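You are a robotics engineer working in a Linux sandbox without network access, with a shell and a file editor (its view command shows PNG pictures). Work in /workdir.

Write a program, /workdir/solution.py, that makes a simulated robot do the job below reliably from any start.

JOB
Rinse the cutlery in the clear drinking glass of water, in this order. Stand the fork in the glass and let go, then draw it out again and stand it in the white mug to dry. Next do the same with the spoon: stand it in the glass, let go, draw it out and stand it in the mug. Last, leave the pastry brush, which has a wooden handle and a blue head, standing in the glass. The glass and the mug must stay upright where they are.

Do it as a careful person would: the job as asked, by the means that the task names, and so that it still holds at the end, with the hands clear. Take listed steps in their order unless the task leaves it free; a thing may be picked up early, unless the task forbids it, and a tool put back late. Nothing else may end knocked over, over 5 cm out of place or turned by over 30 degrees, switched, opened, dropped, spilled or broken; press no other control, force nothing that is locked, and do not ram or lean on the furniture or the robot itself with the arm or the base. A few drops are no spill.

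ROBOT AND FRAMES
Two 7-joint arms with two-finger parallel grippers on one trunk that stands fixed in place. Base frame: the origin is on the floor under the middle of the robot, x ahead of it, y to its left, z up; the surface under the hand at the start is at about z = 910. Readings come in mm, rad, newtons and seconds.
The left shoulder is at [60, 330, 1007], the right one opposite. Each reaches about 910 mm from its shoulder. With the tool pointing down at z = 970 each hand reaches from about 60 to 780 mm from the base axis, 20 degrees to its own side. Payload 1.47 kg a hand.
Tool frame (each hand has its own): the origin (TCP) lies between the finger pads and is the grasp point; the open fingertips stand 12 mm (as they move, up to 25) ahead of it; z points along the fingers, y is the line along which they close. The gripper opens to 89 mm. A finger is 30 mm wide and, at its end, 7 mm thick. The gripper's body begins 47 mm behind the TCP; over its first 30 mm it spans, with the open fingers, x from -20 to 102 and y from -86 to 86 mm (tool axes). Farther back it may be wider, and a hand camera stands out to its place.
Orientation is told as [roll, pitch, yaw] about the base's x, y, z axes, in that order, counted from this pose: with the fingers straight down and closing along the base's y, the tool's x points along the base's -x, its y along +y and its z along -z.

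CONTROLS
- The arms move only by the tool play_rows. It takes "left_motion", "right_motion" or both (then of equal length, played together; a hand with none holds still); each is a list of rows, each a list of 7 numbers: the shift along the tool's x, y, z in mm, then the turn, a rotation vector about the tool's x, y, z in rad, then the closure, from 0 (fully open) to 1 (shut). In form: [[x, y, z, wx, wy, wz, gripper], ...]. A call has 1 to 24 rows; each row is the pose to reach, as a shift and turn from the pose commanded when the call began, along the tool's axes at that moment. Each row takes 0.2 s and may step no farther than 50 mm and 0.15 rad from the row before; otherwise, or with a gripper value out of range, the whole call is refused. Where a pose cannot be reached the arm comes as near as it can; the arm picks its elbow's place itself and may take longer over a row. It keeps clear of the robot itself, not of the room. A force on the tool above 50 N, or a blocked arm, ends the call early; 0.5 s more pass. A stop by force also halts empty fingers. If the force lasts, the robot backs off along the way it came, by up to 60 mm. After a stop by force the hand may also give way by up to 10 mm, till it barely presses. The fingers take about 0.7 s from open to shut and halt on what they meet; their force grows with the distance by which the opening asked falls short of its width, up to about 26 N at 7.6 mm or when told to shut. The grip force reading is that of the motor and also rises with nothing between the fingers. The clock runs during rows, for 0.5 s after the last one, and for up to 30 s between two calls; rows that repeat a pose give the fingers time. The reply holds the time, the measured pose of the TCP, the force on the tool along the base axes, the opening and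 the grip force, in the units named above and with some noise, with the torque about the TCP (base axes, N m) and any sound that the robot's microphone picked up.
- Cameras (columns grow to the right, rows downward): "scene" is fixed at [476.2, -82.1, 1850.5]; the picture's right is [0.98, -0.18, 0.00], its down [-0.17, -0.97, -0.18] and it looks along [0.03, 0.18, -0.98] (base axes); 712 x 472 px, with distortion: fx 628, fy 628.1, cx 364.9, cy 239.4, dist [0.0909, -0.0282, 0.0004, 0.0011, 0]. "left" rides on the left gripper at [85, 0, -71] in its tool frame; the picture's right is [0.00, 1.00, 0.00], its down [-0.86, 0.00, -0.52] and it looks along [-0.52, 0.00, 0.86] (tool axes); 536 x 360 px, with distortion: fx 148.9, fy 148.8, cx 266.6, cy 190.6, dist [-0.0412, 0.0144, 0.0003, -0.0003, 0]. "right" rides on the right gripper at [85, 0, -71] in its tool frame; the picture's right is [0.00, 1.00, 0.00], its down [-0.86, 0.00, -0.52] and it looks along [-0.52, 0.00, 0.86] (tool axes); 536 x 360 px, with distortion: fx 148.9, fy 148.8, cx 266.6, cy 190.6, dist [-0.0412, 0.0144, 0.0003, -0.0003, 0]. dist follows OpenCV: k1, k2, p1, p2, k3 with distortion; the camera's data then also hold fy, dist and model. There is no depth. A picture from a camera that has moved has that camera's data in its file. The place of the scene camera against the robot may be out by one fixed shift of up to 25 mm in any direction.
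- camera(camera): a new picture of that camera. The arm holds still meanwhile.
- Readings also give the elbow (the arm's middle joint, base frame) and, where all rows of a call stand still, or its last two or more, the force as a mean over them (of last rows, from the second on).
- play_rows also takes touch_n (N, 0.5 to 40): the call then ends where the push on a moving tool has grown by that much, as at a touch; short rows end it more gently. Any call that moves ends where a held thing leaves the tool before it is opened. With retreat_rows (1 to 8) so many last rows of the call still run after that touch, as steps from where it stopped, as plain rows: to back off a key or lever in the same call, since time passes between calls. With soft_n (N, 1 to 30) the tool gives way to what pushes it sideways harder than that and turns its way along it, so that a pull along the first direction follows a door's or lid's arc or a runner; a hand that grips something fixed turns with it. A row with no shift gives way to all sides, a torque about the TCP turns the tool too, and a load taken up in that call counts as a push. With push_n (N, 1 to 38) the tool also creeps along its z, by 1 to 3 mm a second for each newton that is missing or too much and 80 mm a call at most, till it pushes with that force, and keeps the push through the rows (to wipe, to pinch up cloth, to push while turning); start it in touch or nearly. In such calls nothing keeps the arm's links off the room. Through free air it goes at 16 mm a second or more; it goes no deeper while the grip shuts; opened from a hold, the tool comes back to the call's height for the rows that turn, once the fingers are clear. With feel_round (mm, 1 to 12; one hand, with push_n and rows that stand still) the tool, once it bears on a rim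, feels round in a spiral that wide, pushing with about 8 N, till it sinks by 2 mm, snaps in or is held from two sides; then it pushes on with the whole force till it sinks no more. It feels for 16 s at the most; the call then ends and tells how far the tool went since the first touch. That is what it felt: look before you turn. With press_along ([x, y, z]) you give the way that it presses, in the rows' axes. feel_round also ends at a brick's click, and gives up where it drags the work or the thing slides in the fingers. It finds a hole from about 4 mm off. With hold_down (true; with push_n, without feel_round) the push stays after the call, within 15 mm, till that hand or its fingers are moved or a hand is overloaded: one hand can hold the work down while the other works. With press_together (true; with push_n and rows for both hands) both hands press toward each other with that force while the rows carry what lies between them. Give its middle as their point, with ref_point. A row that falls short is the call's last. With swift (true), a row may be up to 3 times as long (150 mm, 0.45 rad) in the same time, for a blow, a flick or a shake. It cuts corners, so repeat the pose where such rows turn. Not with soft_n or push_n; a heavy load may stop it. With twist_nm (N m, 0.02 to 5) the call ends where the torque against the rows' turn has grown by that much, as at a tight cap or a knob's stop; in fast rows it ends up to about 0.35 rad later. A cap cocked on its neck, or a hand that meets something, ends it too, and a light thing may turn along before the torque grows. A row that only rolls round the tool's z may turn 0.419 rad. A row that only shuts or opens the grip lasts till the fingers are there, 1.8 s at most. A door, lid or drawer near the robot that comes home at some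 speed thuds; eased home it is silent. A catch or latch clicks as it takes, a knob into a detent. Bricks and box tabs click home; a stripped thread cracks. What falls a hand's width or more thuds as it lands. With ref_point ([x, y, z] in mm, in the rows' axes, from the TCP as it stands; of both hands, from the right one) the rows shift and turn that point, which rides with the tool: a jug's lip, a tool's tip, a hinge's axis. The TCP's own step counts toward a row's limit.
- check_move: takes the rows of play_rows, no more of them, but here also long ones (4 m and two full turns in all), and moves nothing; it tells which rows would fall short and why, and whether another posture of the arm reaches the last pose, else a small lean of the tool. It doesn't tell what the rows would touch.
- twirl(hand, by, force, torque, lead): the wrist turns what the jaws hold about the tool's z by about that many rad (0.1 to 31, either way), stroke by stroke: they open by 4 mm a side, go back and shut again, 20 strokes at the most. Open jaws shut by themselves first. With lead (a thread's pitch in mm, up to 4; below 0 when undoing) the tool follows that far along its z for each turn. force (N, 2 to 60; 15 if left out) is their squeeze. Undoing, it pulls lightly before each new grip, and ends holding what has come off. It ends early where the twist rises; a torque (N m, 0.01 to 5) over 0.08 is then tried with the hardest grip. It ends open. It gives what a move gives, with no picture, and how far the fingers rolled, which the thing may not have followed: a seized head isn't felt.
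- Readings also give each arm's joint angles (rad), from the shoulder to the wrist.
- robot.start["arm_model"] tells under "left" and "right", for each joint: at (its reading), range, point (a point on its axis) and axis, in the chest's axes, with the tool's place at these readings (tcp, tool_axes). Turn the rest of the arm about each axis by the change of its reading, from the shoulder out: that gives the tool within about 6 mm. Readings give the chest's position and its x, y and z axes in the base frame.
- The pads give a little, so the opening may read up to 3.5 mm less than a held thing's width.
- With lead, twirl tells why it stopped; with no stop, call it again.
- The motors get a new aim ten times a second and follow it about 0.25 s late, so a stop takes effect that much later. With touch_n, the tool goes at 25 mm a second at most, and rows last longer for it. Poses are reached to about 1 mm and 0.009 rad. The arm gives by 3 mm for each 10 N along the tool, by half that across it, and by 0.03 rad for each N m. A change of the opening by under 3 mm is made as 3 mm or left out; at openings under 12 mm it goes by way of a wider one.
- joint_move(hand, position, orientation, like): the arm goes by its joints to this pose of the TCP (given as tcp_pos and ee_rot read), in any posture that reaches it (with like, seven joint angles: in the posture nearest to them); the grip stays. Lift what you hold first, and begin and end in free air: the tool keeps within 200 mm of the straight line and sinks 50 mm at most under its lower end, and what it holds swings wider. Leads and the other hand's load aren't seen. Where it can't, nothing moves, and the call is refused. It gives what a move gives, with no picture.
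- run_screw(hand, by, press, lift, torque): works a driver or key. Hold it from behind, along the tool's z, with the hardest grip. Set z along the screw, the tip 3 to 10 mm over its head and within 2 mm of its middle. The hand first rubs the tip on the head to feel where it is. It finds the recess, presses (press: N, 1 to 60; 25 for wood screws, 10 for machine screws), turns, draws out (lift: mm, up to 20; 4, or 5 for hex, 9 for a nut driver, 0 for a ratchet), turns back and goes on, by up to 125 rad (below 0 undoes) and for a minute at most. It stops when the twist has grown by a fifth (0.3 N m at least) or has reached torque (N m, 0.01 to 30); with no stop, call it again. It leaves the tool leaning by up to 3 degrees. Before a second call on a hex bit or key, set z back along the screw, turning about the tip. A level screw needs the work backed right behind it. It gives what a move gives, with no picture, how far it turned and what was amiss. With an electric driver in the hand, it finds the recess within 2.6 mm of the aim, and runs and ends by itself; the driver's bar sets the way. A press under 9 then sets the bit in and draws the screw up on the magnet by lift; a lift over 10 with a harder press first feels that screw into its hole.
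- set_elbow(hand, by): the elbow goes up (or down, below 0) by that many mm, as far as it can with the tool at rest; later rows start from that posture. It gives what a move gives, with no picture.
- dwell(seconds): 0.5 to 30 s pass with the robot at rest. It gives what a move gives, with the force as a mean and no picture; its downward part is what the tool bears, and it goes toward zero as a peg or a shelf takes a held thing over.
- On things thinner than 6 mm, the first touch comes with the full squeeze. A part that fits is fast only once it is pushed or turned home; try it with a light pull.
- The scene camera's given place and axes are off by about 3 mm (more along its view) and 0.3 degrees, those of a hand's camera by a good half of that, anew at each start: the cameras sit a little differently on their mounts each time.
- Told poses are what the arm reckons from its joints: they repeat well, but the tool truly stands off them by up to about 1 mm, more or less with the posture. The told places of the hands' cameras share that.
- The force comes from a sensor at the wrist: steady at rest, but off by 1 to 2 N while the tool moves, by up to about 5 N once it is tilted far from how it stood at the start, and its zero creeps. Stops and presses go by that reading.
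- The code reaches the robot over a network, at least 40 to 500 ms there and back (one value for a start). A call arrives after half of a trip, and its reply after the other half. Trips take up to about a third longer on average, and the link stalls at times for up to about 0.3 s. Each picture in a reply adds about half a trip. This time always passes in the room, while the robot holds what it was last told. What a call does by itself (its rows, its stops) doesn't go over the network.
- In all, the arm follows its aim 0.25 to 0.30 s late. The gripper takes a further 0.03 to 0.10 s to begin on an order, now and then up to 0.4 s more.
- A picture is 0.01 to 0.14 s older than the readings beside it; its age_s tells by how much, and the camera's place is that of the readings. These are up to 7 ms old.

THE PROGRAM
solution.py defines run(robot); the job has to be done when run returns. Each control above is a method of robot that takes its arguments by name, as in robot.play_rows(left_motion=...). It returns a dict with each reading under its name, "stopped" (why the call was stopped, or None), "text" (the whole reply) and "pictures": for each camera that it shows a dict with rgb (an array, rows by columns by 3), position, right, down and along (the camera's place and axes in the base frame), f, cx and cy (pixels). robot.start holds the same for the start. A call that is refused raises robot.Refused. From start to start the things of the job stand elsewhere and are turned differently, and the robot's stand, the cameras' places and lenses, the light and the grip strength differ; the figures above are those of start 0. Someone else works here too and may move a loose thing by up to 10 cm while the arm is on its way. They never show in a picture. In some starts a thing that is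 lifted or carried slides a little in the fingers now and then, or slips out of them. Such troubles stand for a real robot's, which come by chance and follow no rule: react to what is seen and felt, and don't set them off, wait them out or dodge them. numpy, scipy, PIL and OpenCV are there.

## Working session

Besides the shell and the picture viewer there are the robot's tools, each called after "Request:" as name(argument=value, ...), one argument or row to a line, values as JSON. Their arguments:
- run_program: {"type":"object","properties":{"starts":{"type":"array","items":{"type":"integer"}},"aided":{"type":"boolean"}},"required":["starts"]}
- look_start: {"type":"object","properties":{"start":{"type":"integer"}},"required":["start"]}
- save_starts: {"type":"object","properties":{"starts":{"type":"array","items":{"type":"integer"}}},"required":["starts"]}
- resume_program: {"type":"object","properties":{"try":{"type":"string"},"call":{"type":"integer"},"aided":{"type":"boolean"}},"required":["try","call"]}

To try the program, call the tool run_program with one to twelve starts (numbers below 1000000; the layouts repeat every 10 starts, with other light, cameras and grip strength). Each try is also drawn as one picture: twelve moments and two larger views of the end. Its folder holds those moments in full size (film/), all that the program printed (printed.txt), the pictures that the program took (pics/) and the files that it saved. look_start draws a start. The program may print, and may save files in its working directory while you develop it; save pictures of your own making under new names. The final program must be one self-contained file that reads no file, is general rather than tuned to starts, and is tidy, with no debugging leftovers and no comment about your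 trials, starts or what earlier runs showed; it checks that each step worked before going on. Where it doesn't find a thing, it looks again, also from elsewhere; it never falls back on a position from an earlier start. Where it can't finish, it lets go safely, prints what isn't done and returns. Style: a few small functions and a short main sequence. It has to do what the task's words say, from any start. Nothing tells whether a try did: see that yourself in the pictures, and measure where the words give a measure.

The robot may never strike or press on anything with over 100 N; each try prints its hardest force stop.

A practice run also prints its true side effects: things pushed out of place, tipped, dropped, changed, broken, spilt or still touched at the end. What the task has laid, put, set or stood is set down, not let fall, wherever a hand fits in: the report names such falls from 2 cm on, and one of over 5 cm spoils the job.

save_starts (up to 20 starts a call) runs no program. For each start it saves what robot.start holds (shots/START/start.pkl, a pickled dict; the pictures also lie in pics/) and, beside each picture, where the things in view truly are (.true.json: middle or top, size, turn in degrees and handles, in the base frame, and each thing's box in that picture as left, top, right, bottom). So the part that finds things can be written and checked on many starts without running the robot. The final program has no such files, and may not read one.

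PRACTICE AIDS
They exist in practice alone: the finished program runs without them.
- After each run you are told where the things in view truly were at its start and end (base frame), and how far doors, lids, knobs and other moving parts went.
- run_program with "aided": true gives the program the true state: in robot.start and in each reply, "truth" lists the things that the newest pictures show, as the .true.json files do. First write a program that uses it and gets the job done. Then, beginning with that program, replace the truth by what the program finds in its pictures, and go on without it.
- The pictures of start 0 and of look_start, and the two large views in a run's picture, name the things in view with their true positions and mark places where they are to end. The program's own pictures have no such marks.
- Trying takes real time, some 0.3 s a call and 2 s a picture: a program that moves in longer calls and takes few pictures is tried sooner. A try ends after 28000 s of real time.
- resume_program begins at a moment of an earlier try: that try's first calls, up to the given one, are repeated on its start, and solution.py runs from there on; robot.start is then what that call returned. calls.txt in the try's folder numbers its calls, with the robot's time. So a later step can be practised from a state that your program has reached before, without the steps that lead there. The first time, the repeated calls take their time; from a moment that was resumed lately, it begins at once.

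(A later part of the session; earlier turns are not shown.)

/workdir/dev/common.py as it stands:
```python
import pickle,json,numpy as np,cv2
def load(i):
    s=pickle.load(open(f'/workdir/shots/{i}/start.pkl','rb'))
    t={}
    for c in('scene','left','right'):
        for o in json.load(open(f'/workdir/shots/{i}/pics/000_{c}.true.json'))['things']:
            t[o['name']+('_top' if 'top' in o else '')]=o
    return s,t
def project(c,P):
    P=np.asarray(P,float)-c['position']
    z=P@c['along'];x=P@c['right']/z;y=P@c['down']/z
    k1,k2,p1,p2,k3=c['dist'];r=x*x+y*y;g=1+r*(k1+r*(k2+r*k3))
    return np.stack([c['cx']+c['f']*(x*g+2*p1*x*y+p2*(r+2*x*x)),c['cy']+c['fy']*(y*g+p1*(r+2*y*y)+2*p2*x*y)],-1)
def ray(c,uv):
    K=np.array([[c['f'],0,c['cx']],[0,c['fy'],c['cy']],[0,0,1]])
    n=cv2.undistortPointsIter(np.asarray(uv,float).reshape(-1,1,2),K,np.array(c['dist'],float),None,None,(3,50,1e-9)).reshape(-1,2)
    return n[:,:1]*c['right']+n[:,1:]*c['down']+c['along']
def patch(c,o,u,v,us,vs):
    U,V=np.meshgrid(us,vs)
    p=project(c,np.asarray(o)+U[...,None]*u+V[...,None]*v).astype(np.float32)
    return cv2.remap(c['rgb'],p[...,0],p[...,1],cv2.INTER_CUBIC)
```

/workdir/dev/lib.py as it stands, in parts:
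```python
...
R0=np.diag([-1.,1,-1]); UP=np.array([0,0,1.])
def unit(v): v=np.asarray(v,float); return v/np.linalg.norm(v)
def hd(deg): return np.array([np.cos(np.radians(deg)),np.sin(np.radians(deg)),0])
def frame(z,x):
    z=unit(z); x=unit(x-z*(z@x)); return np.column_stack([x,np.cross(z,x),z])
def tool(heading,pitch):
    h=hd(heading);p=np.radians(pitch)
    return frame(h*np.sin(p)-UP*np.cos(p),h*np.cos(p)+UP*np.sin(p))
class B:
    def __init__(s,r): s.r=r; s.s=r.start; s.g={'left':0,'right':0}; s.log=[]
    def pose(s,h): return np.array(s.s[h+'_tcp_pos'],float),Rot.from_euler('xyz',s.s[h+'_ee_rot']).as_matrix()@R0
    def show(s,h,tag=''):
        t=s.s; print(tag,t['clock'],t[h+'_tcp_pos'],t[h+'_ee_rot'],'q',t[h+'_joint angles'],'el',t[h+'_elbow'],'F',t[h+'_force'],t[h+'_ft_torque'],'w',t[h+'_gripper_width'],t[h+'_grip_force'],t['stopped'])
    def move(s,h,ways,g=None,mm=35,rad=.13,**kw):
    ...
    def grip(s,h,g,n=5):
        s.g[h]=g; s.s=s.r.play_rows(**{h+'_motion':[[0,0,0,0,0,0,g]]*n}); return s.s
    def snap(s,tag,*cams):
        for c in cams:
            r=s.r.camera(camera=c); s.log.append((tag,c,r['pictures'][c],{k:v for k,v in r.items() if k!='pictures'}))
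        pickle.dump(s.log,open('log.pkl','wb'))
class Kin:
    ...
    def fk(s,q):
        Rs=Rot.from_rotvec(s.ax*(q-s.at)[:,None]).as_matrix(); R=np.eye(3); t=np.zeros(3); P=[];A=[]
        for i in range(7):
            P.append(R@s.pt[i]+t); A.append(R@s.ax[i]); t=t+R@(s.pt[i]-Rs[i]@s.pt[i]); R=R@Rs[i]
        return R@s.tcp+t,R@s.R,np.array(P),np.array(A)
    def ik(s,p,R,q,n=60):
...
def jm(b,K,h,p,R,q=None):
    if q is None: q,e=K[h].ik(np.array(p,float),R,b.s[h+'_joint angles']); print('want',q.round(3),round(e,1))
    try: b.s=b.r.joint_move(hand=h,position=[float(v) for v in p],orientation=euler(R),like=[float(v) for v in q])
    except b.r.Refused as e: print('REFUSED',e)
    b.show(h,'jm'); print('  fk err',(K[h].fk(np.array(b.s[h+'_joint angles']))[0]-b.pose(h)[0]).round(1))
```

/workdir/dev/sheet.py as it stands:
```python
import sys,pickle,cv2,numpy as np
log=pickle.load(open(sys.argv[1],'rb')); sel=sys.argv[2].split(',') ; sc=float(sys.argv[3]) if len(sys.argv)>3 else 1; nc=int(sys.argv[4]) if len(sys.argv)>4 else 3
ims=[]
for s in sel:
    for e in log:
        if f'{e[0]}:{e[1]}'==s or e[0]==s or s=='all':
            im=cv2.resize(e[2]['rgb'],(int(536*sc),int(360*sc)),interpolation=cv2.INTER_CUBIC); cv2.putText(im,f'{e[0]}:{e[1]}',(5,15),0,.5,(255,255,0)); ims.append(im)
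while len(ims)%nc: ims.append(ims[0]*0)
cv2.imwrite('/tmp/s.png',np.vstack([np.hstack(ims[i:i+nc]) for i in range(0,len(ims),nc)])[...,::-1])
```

```bash
cd /workdir; grep -v "^right_\|^chest\|^left_" runs/003_start9/printed.txt | cut -c1-330 | head -40; cat runs/003_start9/calls.txt | tr '\n' ';' | cut -c1-900; python3 dev/sheet.py runs/003_start9/log.pkl above:left,low,shut,lift,side0,front,45,hor:right
```

```text
want [ 0.332 -0.61  -0.027  2.056 -0.016  1.696 -2.833] 0.0
jm 1.6 [329.2, -250.6, 1149.6] [0.0, -0.002, 0.0] q [0.344, -0.614, -0.035, 2.059, -0.019, 1.695, -2.827] el [-58.1, -373.9, 1277.0] F [0.4, 0.4, -0.2] [-0.05, 0.07, 0.0] w 88.8 0.1 None
  fk err [0.  0.3 0.2]
want [ 0.477  0.053 -0.003  1.598  0.     1.491 -0.957] 0.0
jm 4.1 [497.1, 105.7, 1099.8] [0.004, -0.005, 1.71] q [0.576, 0.058, -0.105, 1.592, 0.003, 1.497, -0.96] el [120.8, 297.1, 1297.2] F [0.0, 0.0, 0.0] [0.0, -0.02, -0.01] w 88.8 0.1 None
  fk err [ 0.5  0.  -0.2]
clock: 4.1
 7.4 [497.3, 105.6, 1001.1] [-0.002, -0.004, 1.708] q [0.565, 0.054, -0.093, 1.881, 0.002, 1.208, -0.96] el [119.9, 298.0, 1297.0] F [0.5, 0.0, 0.0] [-0.01, 0.07, 0.0] w 30.8 0.0 None
 8.5 [497.3, 105.8, 944.8] [-0.002, -0.004, 1.71] q [0.56, 0.094, -0.087, 1.995, 0.005, 1.052, -0.962] el [130.2, 292.0, 1293.9] F [-0.1, -0.1, 0.1] [0.02, -0.02, 0.0] w 30.8 0.0 None
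STOP stopped in row 13 (left hand): the force on the tool changed by as much as was asked; the commanded pose now lies on the row's line, as far along as the tool got
touch 11.7 [497.9, 105.3, 936.3] [0.002, 0.005, 1.711] q [0.555, 0.103, -0.086, 2.009, 0.016, 1.028, -0.97] el [131.9, 290.1, 1292.7] F [-0.4, -0.2, 0.4] [0.04, 0.0, 0.01] w 30.8 0.1 stopped in row 13 (left hand): the force on the tool changed by as much as was asked; the commanded pose now lies on the row's line, as far along a
clock: 11.7
left joints allow a turn about the tool's z of: [2.094, -4.014]
stopped in row 13 (left hand): the force on the tool changed by as much as was asked; the commanded pose now lies on the row's line, as far along as the tool got
 12.4 [497.9, 105.4, 939.1] [-0.002, -0.004, 1.71] q [0.559, 0.101, -0.086, 2.002, 0.005, 1.038, -0.96] el [131.9, 290.1, 1292.7] F [0.0, -0.2, 0.1] [0.03, 0.0, 0.0] w 30.8 0.1 None
shut 14.4 [497.9, 105.3, 939.1] [-0.002, -0.004, 1.71] q [0.559, 0.101, -0.086, 2.002, 0.005, 1.038, -0.962] el [131.9, 290.1, 1292.7] F [0.2, -0.5, 0.0] [0.07, 0.02, 0.0] w 9.9 27.6 None
lift 17.3 [497.3, 106.0, 1120.9] [0.0, 0.005, 1.71] q [0.538, 0.063, -0.07, 1.525, 0.009, 1.55, -0.963] el [122.8, 297.1, 1295.9] F [0.2, -0.1, -0.6] [0.0, 0.01, 0.0] w 9.9 28.4 None
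[{'name': 'fork', 'centre': [491.0, 150.0, 1097.0], 'size': [195.0, 25.0, 22.0], 'yaw': 99.0, 'tilt': 6, 'foot_top_z': [1076.0, 1118.0], 'handles': [[495.0, 123.0, 1096.0]]}]
STOP stopped in row 1 (left hand): the held thing left the tool; the commanded pose is now the measured one
turned 17.9 [496.4, 106.6, 1120.9] [0.002, 0.005, 1.745] q [0.538, 0.061, -0.07, 1.527, 0.009, 1.552, -0.929] el [121.9, 297.0, 1296.0] F [0.3, 0.0, -0.4] [0.0, 0.03, 0.0] w 0.0 22.6 stopped in row 1 (left hand): the held thing left the tool; the commanded pose is now the measured one
want [ 0.346 -0.345  0.015  1.861  0.005  1.626 -1.211] 0.0
jm 20.5 [399.9, -200.1, 1149.7] [-0.004, 0.004, -1.569] q [0.333, -0.346, 0.023, 1.861, 0.012, 1.627, -1.216] el [12.9, -345.0, 1299.9] F [0.2, 0.3, 0.0] [-0.04, 0.03, -0.01] w 88.8 0.1 None
  fk err [-0.2  0.2  0.4]
want [ 5.800e-02 -1.000e-03 -8.000e-03  2.281e+00  1.736e+00  1.646e+00
 -2.278e+00] 0.0
jm 23.2 [480.3, -60.2, 1129.9] [-3.121, 1.394, 1.596] q [0.145, 0.003, -0.096, 2.278, 1.737, 1.651, -2.276] el [114.0, -327.0, 1299.8] F [-0.4, 0.7, 0.6] [-0.08, 0.01, -0.07] w 88.8 0.1 None
  fk err [ 0.4 -0.3  0.5]
[{'name': 'fork', 'centre': [469.0, 134.0, 921.0], 'size': [195.0, 25.0, 22.0], 'yaw': 131.0, 'tilt': 0, 'foot_top_z': [910.0, 932.0], 'handles': [[487.0, 113.0, 917.0]]}]
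turned 24.5 [500.0, 149.4, 1150.1] [-0.002, 0.007, 1.569] q [0.485, 0.031, -0.101, 1.478, 0.009, 1.628, -1.189] el [117.1, 306.1, 1298.1] F [-0.2, -0.4, -0.5] [0.05, -0.03, 0.0] w 0.0 22.6 None
45 29.2 [540.4, 149.8, 1170.1] [-0.012, 0.786, 3.135] q [0.429, -0.363, 0.023, 2.142, -0.501, 0.696, 0.728] el [10.1, 351.9, 1300.0] F [2.4, -0.5, -0.3] [0.05, 0.19, 0.06] w 0.0 22.8 None
horizontal 31.3 [600.0, 150.3, 1170.4] [0.813, 1.569, -2.33] q [0.042, -0.265, 0.337, 2.246, -2.351, 0.527, 2.52] el [30.0, 314.1, 1303.0] F [2.0, -1.3, 0.2] [0.03, 0.0, 0.2] w 0.0 22.3 None
[{'name': 'fork', 'centre': [469.0, 134.0, 921.0], 'size': [195.0, 25.0, 22.0], 'yaw': 131.0, 'tilt': 0, 'foot_top_z': [910.0, 932.0], 'handles': [[487.0, 113.0, 917.0]]}]
over 32.9 [634.4, 171.5, 1168.9] [0.899, 1.568, -2.485] q [0.342, -0.168, -0.066, 2.131, -3.051, 0.393, 3.049] el [64.0, 331.9, 1305.1] F [1.4, -0.2, -0.1] [0.01, -0.05, 0.01] w 0.0 23.0 None
in 33.9 [634.2, 171.2, 1169.1] [0.968, 1.569, -2.414] q [0.34, -0.168, -0.065, 2.131, -3.049, 0.393, 3.049] el [64.0, 331.9, 1305.1] F [1.2, -0.2, 0.0] [0.02, -0.02, 0.01] w 0.0 22.6 None
bottom 62.5 [635.3, 173.1, 1057.2] [1.66, 1.569, -1.737] q [1.862, -1.079, -1.475, 2.361, -2.988, 0.829, 1.958] el [184.0, 559.8, 1150.0] F [1.8, -0.5, -0.4] [0.02, -0.08, 0.03] w 0.0 23.5 None
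[{'name': 'fork', 'centre': [469.0, 134.0, 921.0], 'size': [195.0, 25.0, 22.0], 'yaw': 131.0, 'tilt': 0, 'foot_top_z': [910.0, 932.0], 'handles': [[487.0, 113.0, 917.0]]}]
[{'name': 'fork', 'centre': [469.0, 134.0, 921.0], 'size': [195.0, 25.0, 22.0], 'yaw': 131.0, 'tilt': 0, 'foot_top_z': [910.0, 932.0], 'handles': [[487.0, 113.0, 917.0]]}]
[{'name': 'fork', 'centre': [469.0, 134.0, 921.0], 'size': [195.0, 25.0, 22.0], 'yaw': 131.0, 'tilt': 0, 'foot_top_z': [910.0, 932.0], 'handles': [[487.0, 113.0, 917.0]]}]
1 1.6 s joint_move;2 4.1 s joint_move;3 6.1 s play_rows;4 6.1 s camera;5 6.2 s camera;6 7.4 s play_rows;7 7.5 s camera;8 8.5 s play_rows;9 11.7 s play_rows;10 12.4 s play_rows;11 14.4 s play_rows;12 14.5 s camera;13 17.3 s play_rows;14 17.4 s camera;15 17.9 s play_rows;16 20.5 s joint_move;17 23.2 s joint_move;18 23.3 s camera;19 23.4 s camera;20 23.5 s camera;21 24.5 s play_rows;22 24.6 s camera;23 29.2 s play_rows;24 29.2 s camera;25 31.3 s play_rows;26 31.4 s camera;27 31.4 s camera;28 31.6 s camera;29 32.9 s play_rows;30 33.0 s camera;31 33.1 s camera;32 33.9 s play_rows;33 34.0 s camera;34 40.2 s play_rows;35 48.0 s play_rows;36 53.4 s play_rows;37 58.8 s play_rows;38 62.5 s play_rows;39 62.6 s camera;40 62.7 s camera;41 62.8 s camera;42 65.6 s play_rows;43 65.7 s camera;44 65.8 s camera;45 68.8 s play_rows;46 68.9 s camera;47 69.0 s camera;48 69.1 s camera;
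```

View /tmp/s.png

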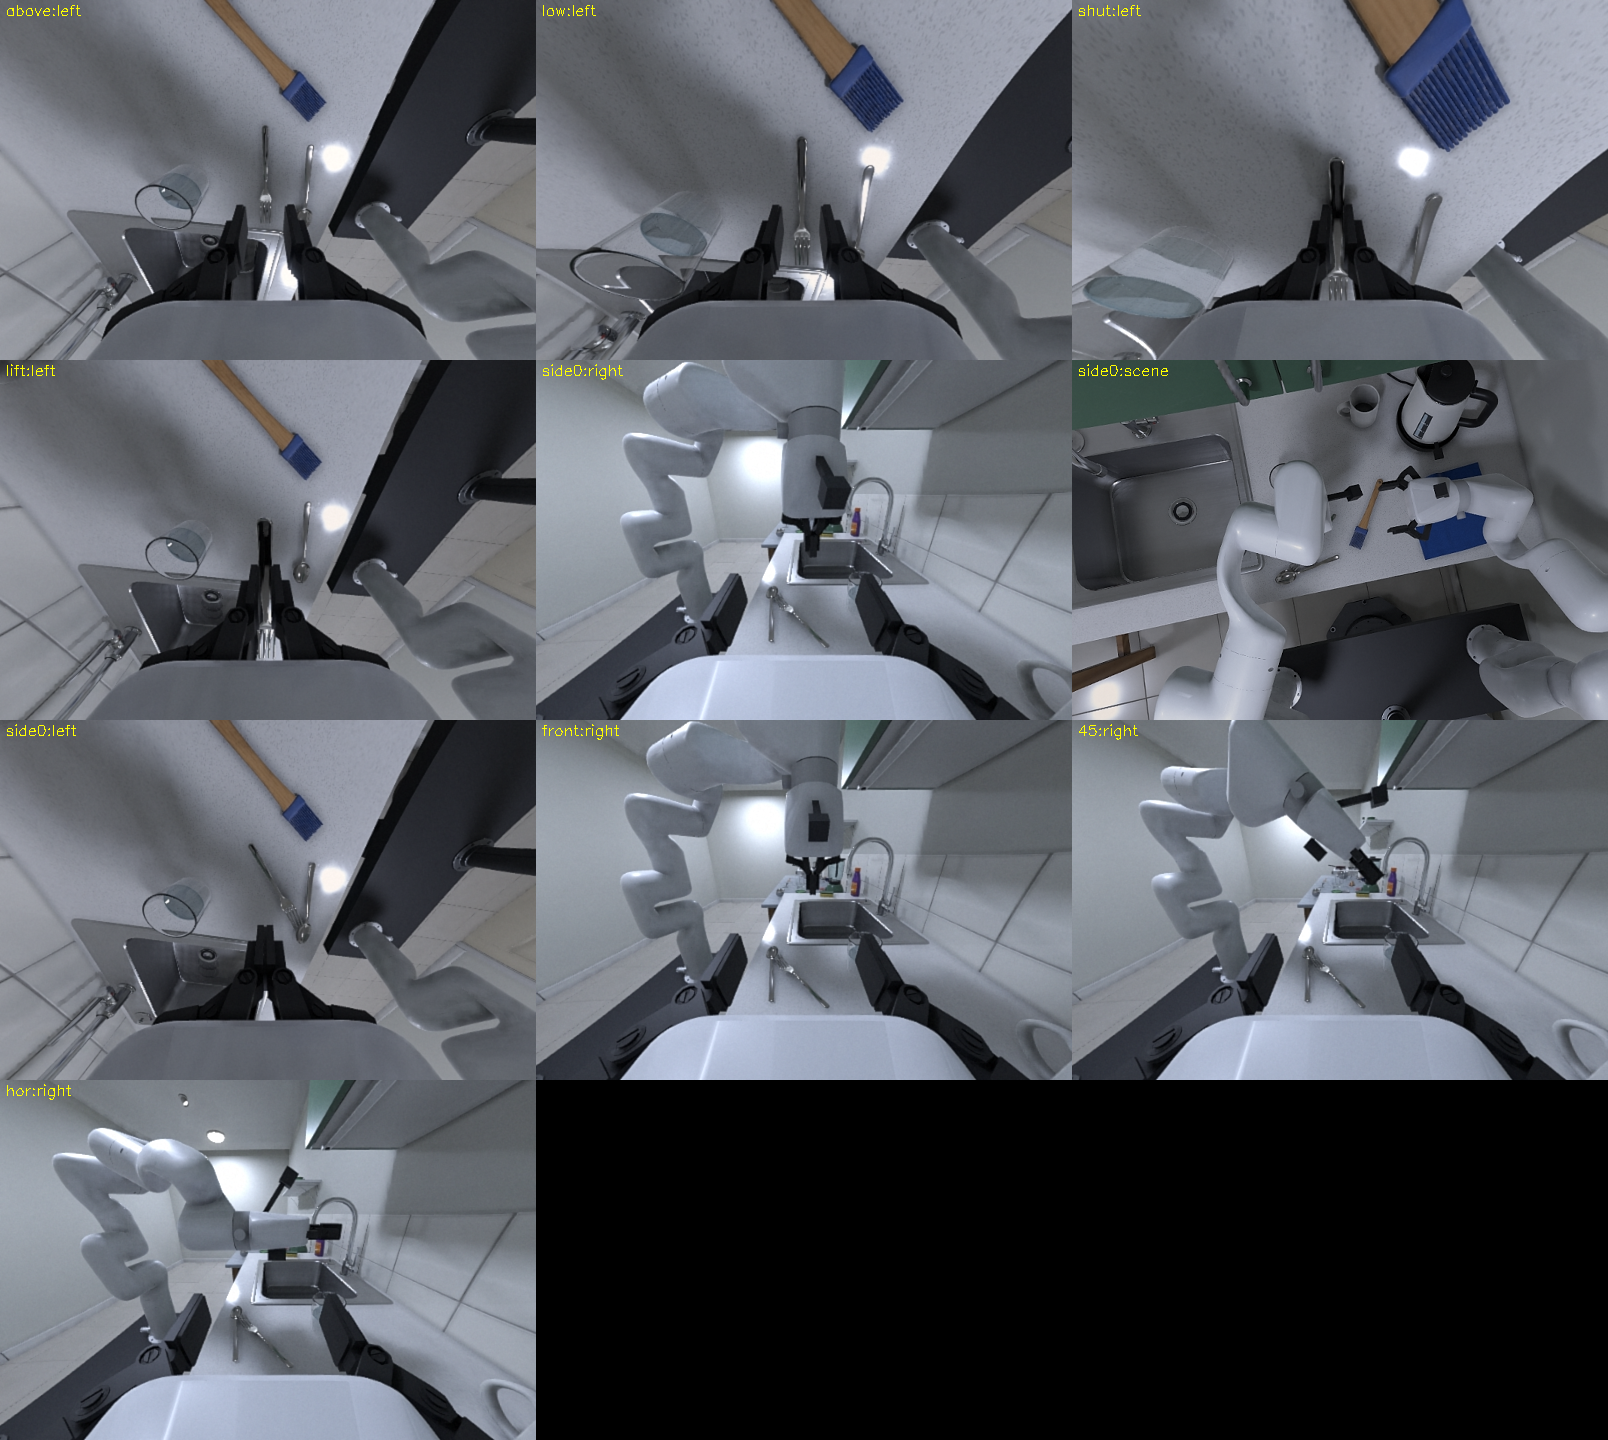

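```bash
cd /workdir/dev; cat > a2.py <<'E'
from common import *
from lib import *
log=pickle.load(open('../runs/003_start9/log.pkl','rb'))
def get(t,c): return [e for e in log if e[0]==t and e[1]==c][0]
def pose(s,h): return np.array(s[h+'_tcp_pos'],float),Rot.from_euler('xyz',s[h+'_ee_rot']).as_matrix()@R0
out=[]
for t,c,h,ax in[('hor','right','left',0),('45','right','left',0),('front','right','left',1),('side0','scene','right',1)]:
    e=get(t,c);p,R=pose(e[3],h)
    im=patch(e[2],p,R[:,ax],R[:,2],np.arange(-130,130,2/3),np.arange(-330,50,2/3))
    im=(255*(im/255.)**.7).astype(np.uint8)
    for k in range(-120,130,20): cv2.line(im,(int((k+130)*1.5),0),(int((k+130)*1.5),570 if k%100==0 else 8),(255,0,0),1)
    for k in range(-320,50,20): cv2.line(im,(0,int((k+330)*1.5)),(390 if k%100==0 else 8,int((k+330)*1.5)),(255,0,0),1)
    out.append(im)
cv2.imwrite('/tmp/s.png',np.hstack(out)[...,::-1])
s,_=load(9);K=Kin(s,'left')
def follow(q,ways):
    q=np.array(q);p,R=K.fk(q)[:2]
    for P,S in ways:
        P=np.array(P,float);w=Rot.from_matrix(R.T@S).as_rotvec()
        for k in range(1,21): q,e=K.ik(p+(P-p)*k/20,R@Rot.from_rotvec(w*k/20).as_matrix(),q,5)
        p,R=P,S
    return q.round(3)
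print(follow([0.485,0.031,-0.101,1.478,0.009,1.628,-1.189],[([500,150,1150],tool(0,0)),([540,150,1170],tool(0,45))]),'obs [0.429, -0.363, 0.023, 2.142, -0.501, 0.696, 0.728]')
print(follow([0.429, -0.363, 0.023, 2.142, -0.501, 0.696, 0.728],[([600,150,1170],tool(0,90))]),'obs [0.042, -0.265, 0.337, 2.246, -2.351, 0.527, 2.52]')
print(follow([0.576, 0.058, -0.105, 1.592, 0.003, 1.497, -0.96],[([497,105,936],tool(278,0))]),'obs [0.555, 0.103, -0.086, 2.009, 0.016, 1.028, -0.97]')
E
python3 a2.py
```

```text
Traceback (most recent call last):
  File "/workdir/dev/a2.py", line 8, in <module>
    e=get(t,c);p,R=pose(e[3],h)
                   ~~~~^^^^^^^^
  File "/workdir/dev/a2.py", line 5, in pose
    def pose(s,h): return np.array(s[h+'_tcp_pos'],float),Rot.from_euler('xyz',s[h+'_ee_rot']).as_matrix()@R0
                                   ~^^^^^^^^^^^^^^
KeyError: 'left_tcp_pos'
```

View /tmp/s.png

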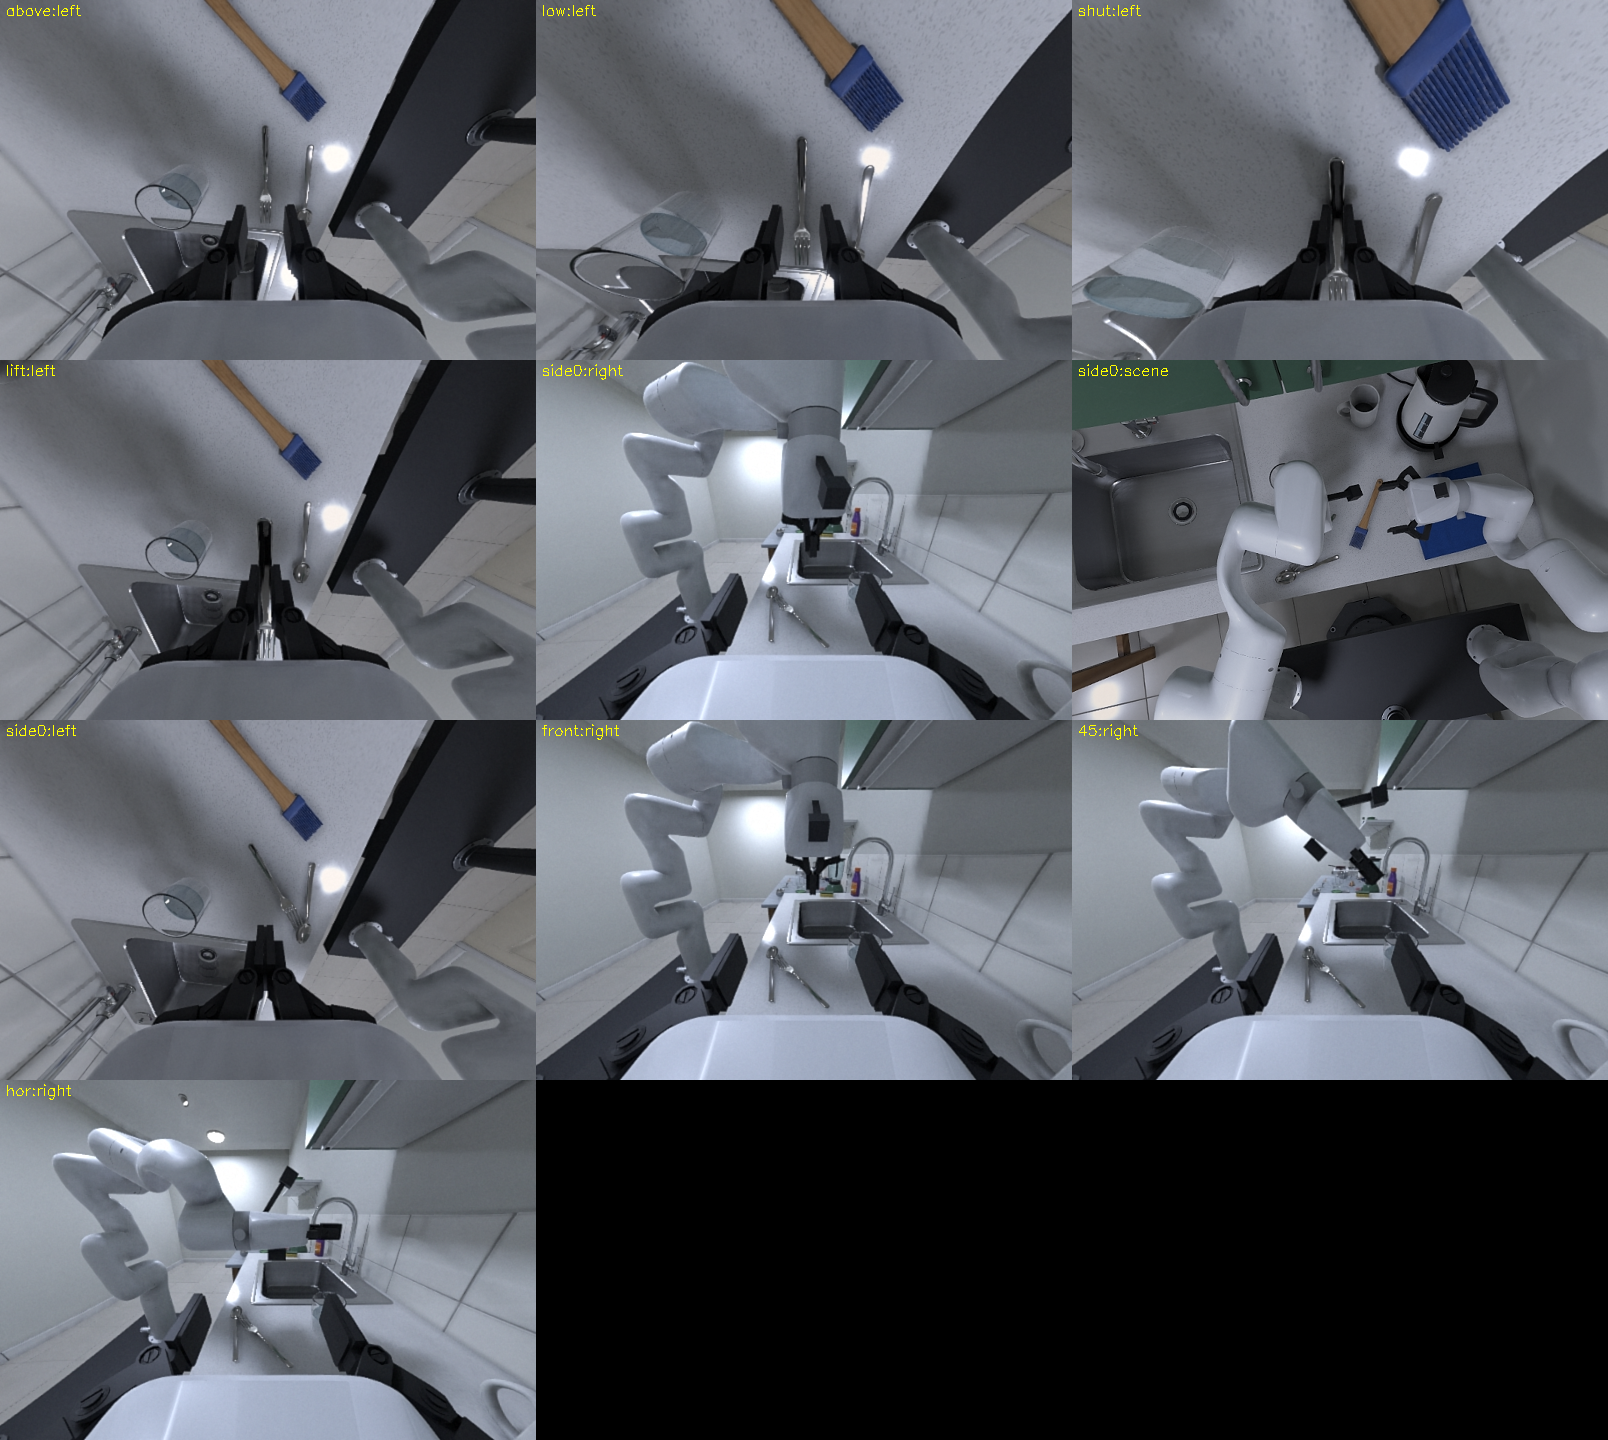

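```bash
cd /workdir/dev; rm -f /tmp/s.png; sed -i "s/for t,c,h,ax in.*/for t,c,(p,R),ax in[('hor','right',([600,150,1170],tool(0,90)),0),('45','right',([540,150,1170],tool(0,45)),0),('front','right',([500,150,1150],tool(-90,0)),1),('side0','scene',([480,-60,1130],tool(90,100)),1)]:/; s/e=get(t,c);p,R=pose(e\[3\],h)/e=get(t,c)/" a2.py; sed -i "s/{k:v for k,v in r.items() if k!='pictures'}/{**s.s,**r,'pictures':None}/" lib.py; python3 a2.py
```

```text
[ 4.540e-01 -3.660e-01 -1.000e-03  2.145e+00 -5.050e-01  6.950e-01
  7.330e-01] obs [0.429, -0.363, 0.023, 2.142, -0.501, 0.696, 0.728]
[ 0.006 -0.267  0.373  2.246 -2.351  0.527  2.527] obs [0.042, -0.265, 0.337, 2.246, -2.351, 0.527, 2.52]
[ 0.576  0.102 -0.104  2.011  0.012  1.029 -0.965] obs [0.555, 0.103, -0.086, 2.009, 0.016, 1.028, -0.97]
```

View /tmp/s.png

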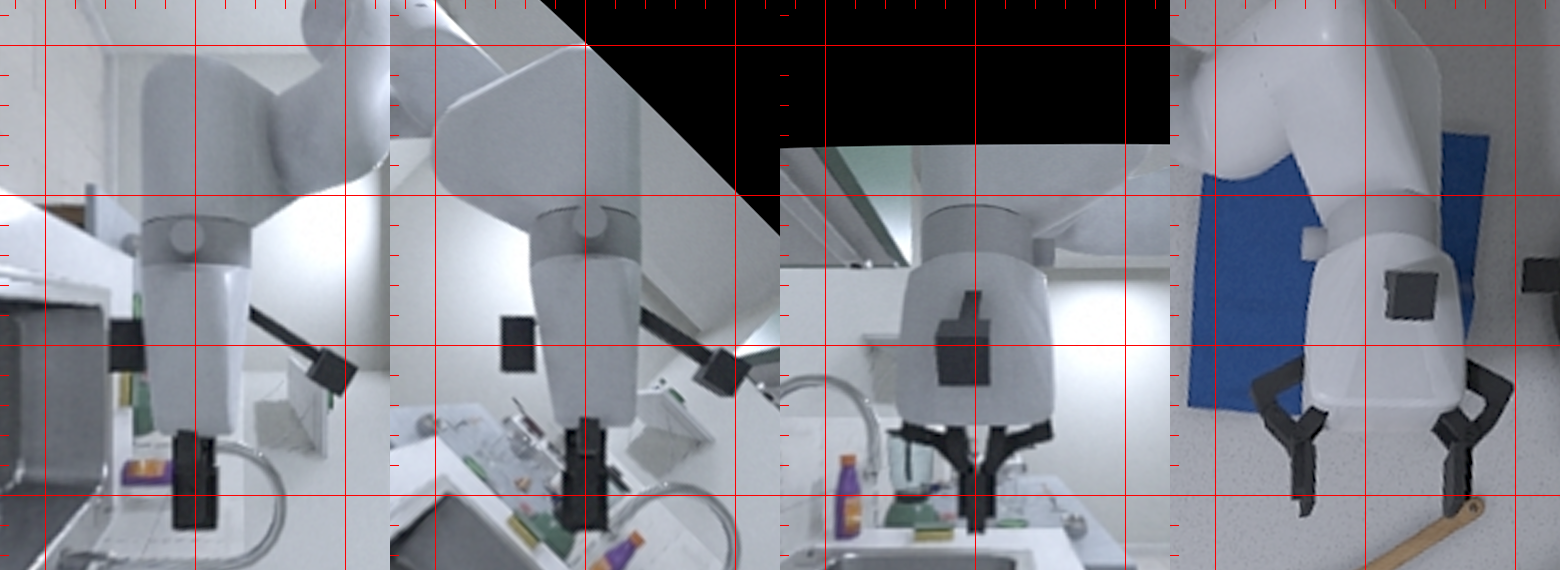

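```bash
cd /workdir/dev; cat > e3.py <<'E'
def tr(b,n):
    print('   T',[(o['centre'],o['size'],o['yaw'],o['tilt'],o['foot_top_z'],o.get('handles')) for e in b.log[-1:] for o in e[3]['truth'] if o['name'] in(n,'tumbler') and 'centre' in o])
def run(robot):
    b=B(robot); K={h:Kin(robot.start,h) for h in('left','right')}
    T={o['name']+('_top' if 'top' in o else ''):o for o in robot.start['truth']}
    home={h:(b.pose(h),b.s[h+'_joint angles']) for h in K}
    G=np.array(T['tumbler_top']['top'],float); M=np.array(T['mug_top']['top'],float)
    for name,L,hm in(('fork',97,-5),('spoon',94,-55),('pastry brush',103,0)):
        f=T[name]; d=hd(f['yaw']); c=np.array(f['centre'],float); c[2]=910
        jm(b,K,'left',[330,400,1150],tool(-30,20))
        R=tool(f['yaw']+180,0); g=c-8*d
        jm(b,K,'right',g+UP*130,R); b.grip('right',.65); b.snap(name+'above','right')
        b.move('right',[(g+UP*32,R)]); b.move('right',[(g+UP*20,R)],mm=.8,touch_n=3); b.show('right','touch')
        b.grip('right',1); b.show('right','shut'); p,R=b.pose('right')
        U=np.column_stack([d,np.cross(UP,d),UP]); held=(R.T@(c-p),R.T@U)
        b.move('right',[(p+UP*110,R)],mm=20); b.snap(name+'lift','right'); tr(b,name)
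        R=tool(90,60); p=np.array([470,0,1070.]); jm(b,K,'right',p,R); p,R=b.pose('right'); c=p+R@held[0]; U=R@held[1]; print('pred',c,U[:,0])
        u,v,n=U.T
        Rs=frame(unit([.85,-.35,-.4]),UP); 
        Rs=tool(-25,75); jm(b,K,'left',c+[-110,55,-35],Rs); b.snap(name+'side','left'); tr(b,name)
        a=np.radians(25); RL=frame(u*np.cos(a)+n*np.sin(a),n); pL=c-u*(L-15)+n*4
        jm(b,K,'left',pL-RL[:,2]*90,RL); b.grip('left',.55); b.snap(name+'pre','left','right'); tr(b,name)
        b.move('left',[(pL,RL)],mm=15); b.snap(name+'at','left'); b.grip('left',1); b.show('left','took'); p,R=b.pose('left'); held=(R.T@(c-p),R.T@U)
        b.grip('right',.5); p,R=b.pose('right'); b.move('right',[(p-R[:,2]*90,R)]); b.show('left','has'); b.snap(name+'has','left','right'); tr(b,name)
        def at(tip,heading,lean):
            h=hd(heading); l=np.radians(lean); u=h*np.sin(l)-UP*np.cos(l); n=h*np.cos(l)+UP*np.sin(l); U=np.column_stack([u,np.cross(n,u),n])
            R=U@held[1].T; return tip-u*L-n*{'fork':20,'spoon':15,'pastry brush':5}[name]-R@held[0],R
        jm(b,K,'right',[440,-130,1090],tool(55,85))
        p,R=b.pose('left'); b.move('left',[(p+UP*70,R)])
        h=hd(-30)
        jm(b,K,'left',*at(G+UP*100,-30,20)); b.snap(name+'over','left','right'); tr(b,name)
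        b.move('left',[at(G+UP*12+h*15,-30,25)],mm=10); b.move('left',[at(G-UP*6+h*15,-30,25)],mm=.8,touch_n=2); b.show('left','bottom'); print('plan',at(G+h*15,-30,25)[0]);b.snap(name+'bottom','left','right'); tr(b,name)
        b.grip('left',.5); b.snap(name+'open','left','right'); tr(b,name)
        p,R=b.pose('left'); b.move('left',[(p-R[:,2]*80,R)],mm=15); b.snap(name+'back','left','right','scene'); tr(b,name)
        break
E
cat lib.py e3.py > ../solution.py
```

```text
(no output)
```

Request:
run_program(
  starts=[19],
  aided=true,
)

```text
start 19: the program ran to its end; ended at 56 s after 39 calls; force stops 2, the hardest at 58 N; side effects: something was spilt; picture: runs/004_start19/film.png
truly, at the start (base frame, mm): fork middle [491.0, 150.0, 921.0], turned 98.0 degrees; tumbler top [635.0, 173.0, 922.0], turned 131.0 degrees; mug top [800.0, -76.0, 917.0], turned 89.0 degrees; spoon middle [407.0, 167.0, 919.0], turned 99.0 degrees; pastry brush middle [515.0, -31.0, 916.0], turned 147.0 degrees; dish cloth middle [475.0, -268.0, 914.0], its own corners [[355.0, -163.0, 916.0], [370.0, -388.0, 913.0], [596.0, -369.0, 913.0], [580.0, -155.0, 913.0]], 99% lying open; kettle switch middle [633.0, -254.0, 948.0], turned to 0.0 degrees (shut 0.0, open 14.0); kettle lid middle [743.0, -258.0, 1125.0], turned to -0.0 degrees (shut 0.0, open 82.0); tumbler middle [635.0, 173.0, 956.0], turned 131.0 degrees; kettle middle [728.0, -282.0, 1024.0], turned -120.0 degrees
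truly, at the end (base frame, mm): fork middle [526.0, 100.0, 921.0], turned 98.0 degrees; tumbler top [626.0, 165.0, 922.0], turned 138.0 degrees; mug top [800.0, -76.0, 917.0], turned 89.0 degrees; spoon middle [407.0, 167.0, 919.0], turned 99.0 degrees; pastry brush middle [515.0, -31.0, 916.0], turned 147.0 degrees; tumbler middle [626.0, 165.0, 956.0], turned 138.0 degrees; tap lever middle [878.0, 492.0, 982.0], turned to 0.0 degrees (shut 0.0, open 40.0); tap spout middle [800.0, 552.0, 1182.0], turned to 0.0 degrees (shut 0.0, open 60.0); mug middle [800.0, -58.0, 957.0], turned 89.0 degrees; wall cupboard light button middle [683.0, 450.0, 1406.0], slid to -0.0 (shut 0.0, open 2.0); kettle lid middle [743.0, -258.0, 1125.0], turned to -0.0 degrees (shut 0.0, open 82.0)
truly, parts that move: kettle switch turns from 0 (shut) to 14 (open) degrees: 0 at the start, 0 to 0 on the way, 0 at the end; kettle lid turns from 0 (shut) to 82 (open) degrees: -0 at the start, -0 to -0 on the way, -0 at the end; top sink unit drawer slides from 0 (shut) to 475 (open) mm: 0 at the start, 0 to 0 on the way, 0 at the end; second sink unit drawer slides from 0 (shut) to 475 (open) mm: 0 at the start, 0 to 0 on the way, 0 at the end; tap lever turns from 0 (shut) to 40 (open) degrees: 0 at the start, 0 to 0 on the way, 0 at the end; tap spout turns from 0 (shut) to 60 (open) degrees: 0 at the start, 0 to 0 on the way, 0 at the end; wall cupboard light button slides from 0 (shut) to 2 (open) mm: -0 at the start, -0 to -0 on the way, -0 at the end
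65.2] [-1.674, 1.208, 2.611] q [-0.934, -1.363, 1.508, 2.187, -0.276, 1.162, 1.3] el [-68.0, 69.1, 1071.2] F [0.3, 0.3, -0.4] [0.07, 0.0, 0.01] w 0.0 21.5 None
has 35.4 [445.2, 177.1, 1065.3] [-1.674, 1.209, 2.609] q [-0.932, -1.363, 1.506, 2.187, -0.276, 1.161, 1.3] el [-68.0, 68.7, 1071.1] F [0.3, -0.2, -0.6] [0.11, -0.01, 0.04] w 0.0 21.3 None
   T [([526.0, 100.0, 921.0], [195.0, 25.0, 22.0], 98.0, 0, [910.0, 932.0], [[530.0, 73.0, 917.0]]), ([635.0, 173.0, 956.0], [80.0, 78.0, 92.0], 131.0, 0, [910.0, 1002.0], None)]
want [ 1.435 -1.118 -0.968  2.554 -3.789 -0.006  2.951] 0.0
jm 39.3 [489.5, 33.6, 1285.7] [1.592, 1.0, -1.055] q [1.239, -0.374, -0.454, 2.072, -2.185, 0.38, 1.477] el [60.9, -397.0, 1297.0] F [0.9, -0.2, 0.3] [-0.03, 0.04, 0.09] w 44.9 0.1 stopped (right hand): the force on the tool passed its limit at 50 N (the readings are from after the stop); the commanded pose is now the measured one
  fk err [-0.1 -1.2  0.2]
want [-0.046  0.438 -0.005  1.254  0.687  1.501 -1.098] 0.0
jm 44.7 [657.8, 206.6, 1089.1] [0.422, 0.555, 2.286] q [-0.052, 0.44, 0.005, 1.251, 0.682, 1.501, -1.093] el [232.1, 339.0, 1249.8] F [-0.2, 0.2, -0.2] [-0.05, -0.03, 0.03] w 0.0 21.5 None
  fk err [ 0.2 -0.2 -0.1]
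   T [([526.0, 100.0, 921.0], [195.0, 25.0, 22.0], 98.0, 0, [910.0, 932.0], [[530.0, 73.0, 917.0]]), ([635.0, 173.0, 956.0], [80.0, 78.0, 92.0], 131.0, 0, [910.0, 1002.0], None)]
STOP stopped in row 3 (left hand): the force on the tool changed by as much as was asked; the commanded pose now lies on the row's line, as far along as the tool got
bottom 49.1 [670.7, 204.7, 1018.3] [0.346, 0.665, 2.244] q [-0.063, 0.415, 0.035, 1.506, 0.77, 1.236, -1.319] el [226.0, 339.1, 1253.9] F [-0.1, 0.0, 1.1] [-0.12, 0.05, -0.05] w 0.0 21.0 stopped in row 3 (left hand): the force on the tool changed by as much as was asked; the commanded pose now lies on the row's line, as far along as the tool got
plan [665.91933592 202.64613622 989.07267884]
   T [([526.0, 100.0, 921.0], [195.0, 25.0, 22.0], 98.0, 0, [910.0, 932.0], [[530.0, 73.0, 917.0]]), ([642.0, 177.0, 961.0], [80.0, 78.0, 92.0], 129.0, 10, [908.0, 1014.0], None)]
   T [([526.0, 100.0, 921.0], [195.0, 25.0, 22.0], 98.0, 0, [910.0, 932.0], [[530.0, 73.0, 917.0]]), ([654.0, 183.0, 966.0], [80.0, 78.0, 92.0], 128.0, 25, [905.0, 1026.0], None)]
   T [([526.0, 100.0, 921.0], [195.0, 25.0, 22.0], 98.0, 0, [910.0, 932.0], [[530.0, 73.0, 917.0]]), ([626.0, 165.0, 956.0], [80.0, 78.0, 92.0], 138.0, 0, [910.0, 1002.0], None)]
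```

```bash
cd /workdir; cut -c1-260 runs/004_start19/printed.txt | grep -v "fk err\|^want" | head -22
```

```text
jm 2.6 [330.3, 399.8, 1149.8] [0.003, 0.351, 2.618] q [-0.328, -0.822, -0.099, 2.26, 0.209, 1.492, -0.923] el [-111.0, 276.9, 1244.9] F [0.1, 0.5, -0.3] [-0.08, 0.0, -0.02] w 88.9 0.1 None
  2.261e+00] 0.0
jm 8.9 [491.9, 141.8, 1039.9] [0.004, 0.0, 1.714] q [0.838, 0.67, -0.017, 0.887, 0.012, 1.588, 2.251] el [209.9, -165.1, 1204.0] F [0.5, 0.1, 0.6] [-0.01, 0.06, 0.01] w 88.9 0.0 None
STOP stopped in row 13 (right hand): the force on the tool changed by as much as was asked; the commanded pose now lies on the row's line, as far along as the tool got
touch 16.0 [492.4, 142.5, 934.9] [-0.003, 0.0, 1.705] q [0.846, 0.627, -0.023, 1.258, 0.01, 1.255, 2.26] el [203.1, -169.8, 1214.2] F [0.4, 0.4, 0.8] [-0.07, 0.13, 0.0] w 30.8 0.3 stopped in row 13 (right hand): the force on the tool changed by as much as was 
shut 18.1 [492.3, 142.5, 935.1] [-0.003, 0.0, 1.714] q [0.845, 0.627, -0.021, 1.258, 0.01, 1.255, 2.251] el [203.1, -171.1, 1214.0] F [0.2, -0.4, 0.2] [0.05, 0.02, 0.01] w 8.4 27.9 None
   T [([491.0, 149.0, 1031.0], [195.0, 25.0, 22.0], 98.0, 0, [1020.0, 1042.0], [[495.0, 122.0, 1027.0]]), ([635.0, 173.0, 956.0], [80.0, 78.0, 92.0], 131.0, 0, [910.0, 1002.0], None)]
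REFUSED it found no way there; nothing moved
jm 20.1 [492.5, 141.7, 1044.8] [-0.003, 0.002, 1.714] q [0.841, 0.674, -0.023, 0.866, 0.012, 1.6, 2.251] el [210.1, -164.0, 1202.9] F [0.4, 0.0, -0.8] [0.0, 0.06, 0.0] w 8.4 27.7 None
pred [ 491.20716645  149.15029883 1019.68483269] [-0.13917282  0.99026609 -0.00199999]
REFUSED it found no way there; nothing moved
jm 20.1 [330.3, 399.7, 1149.9] [0.002, 0.351, 2.614] q [-0.326, -0.822, -0.099, 2.258, 0.209, 1.492, -0.925] el [-111.0, 276.9, 1244.9] F [0.0, 0.3, -0.1] [-0.04, 0.0, -0.01] w 88.9 0.1 None
   T [([491.0, 149.0, 1030.0], [195.0, 25.0, 22.0], 98.0, 0, [1020.0, 1041.0], [[495.0, 122.0, 1027.0]]), ([635.0, 173.0, 956.0], [80.0, 78.0, 92.0], 131.0, 0, [910.0, 1002.0], None)]
REFUSED it found no way there; nothing moved
jm 20.1 [330.3, 399.7, 1149.9] [0.002, 0.351, 2.614] q [-0.326, -0.822, -0.099, 2.258, 0.209, 1.492, -0.925] el [-111.0, 276.9, 1244.9] F [0.0, 0.3, -0.1] [-0.04, 0.0, -0.01] w 88.9 0.1 None
   T [([491.0, 149.0, 1030.0], [195.0, 25.0, 22.0], 98.0, 0, [1020.0, 1041.0], [[495.0, 122.0, 1027.0]]), ([635.0, 173.0, 956.0], [80.0, 78.0, 92.0], 131.0, 0, [910.0, 1002.0], None)]
STOP stopped in row 21 (right hand): the force on the tool passed its limit at 58 N (the readings are from after the stop) (hand on the other arm); the commanded pose is now the measured one
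took 31.9 [445.6, 178.1, 1065.2] [-1.674, 1.208, 2.611] q [-0.934, -1.363, 1.508, 2.187, -0.276, 1.162, 1.3] el [-68.0, 69.1, 1071.2] F [0.3, 0.3, -0.4] [0.07, 0.0, 0.01] w 0.0 21.5 None
has 35.4 [445.2, 177.1, 1065.3] [-1.674, 1.209, 2.609] q [-0.932, -1.363, 1.506, 2.187, -0.276, 1.161, 1.3] el [-68.0, 68.7, 1071.1] F [0.3, -0.2, -0.6] [0.11, -0.01, 0.04] w 0.0 21.3 None
   T [([526.0, 100.0, 921.0], [195.0, 25.0, 22.0], 98.0, 0, [910.0, 932.0], [[530.0, 73.0, 917.0]]), ([635.0, 173.0, 956.0], [80.0, 78.0, 92.0], 131.0, 0, [910.0, 1002.0], None)]
jm 39.3 [489.5, 33.6, 1285.7] [1.592, 1.0, -1.055] q [1.239, -0.374, -0.454, 2.072, -2.185, 0.38, 1.477] el [60.9, -397.0, 1297.0] F [0.9, -0.2, 0.3] [-0.03, 0.04, 0.09] w 44.9 0.1 stopped (right hand): the force on the tool passed its limit at 50 N (the readi
jm 44.7 [657.8, 206.6, 1089.1] [0.422, 0.555, 2.286] q [-0.052, 0.44, 0.005, 1.251, 0.682, 1.501, -1.093] el [232.1, 339.0, 1249.8] F [-0.2, 0.2, -0.2] [-0.05, -0.03, 0.03] w 0.0 21.5 None
```

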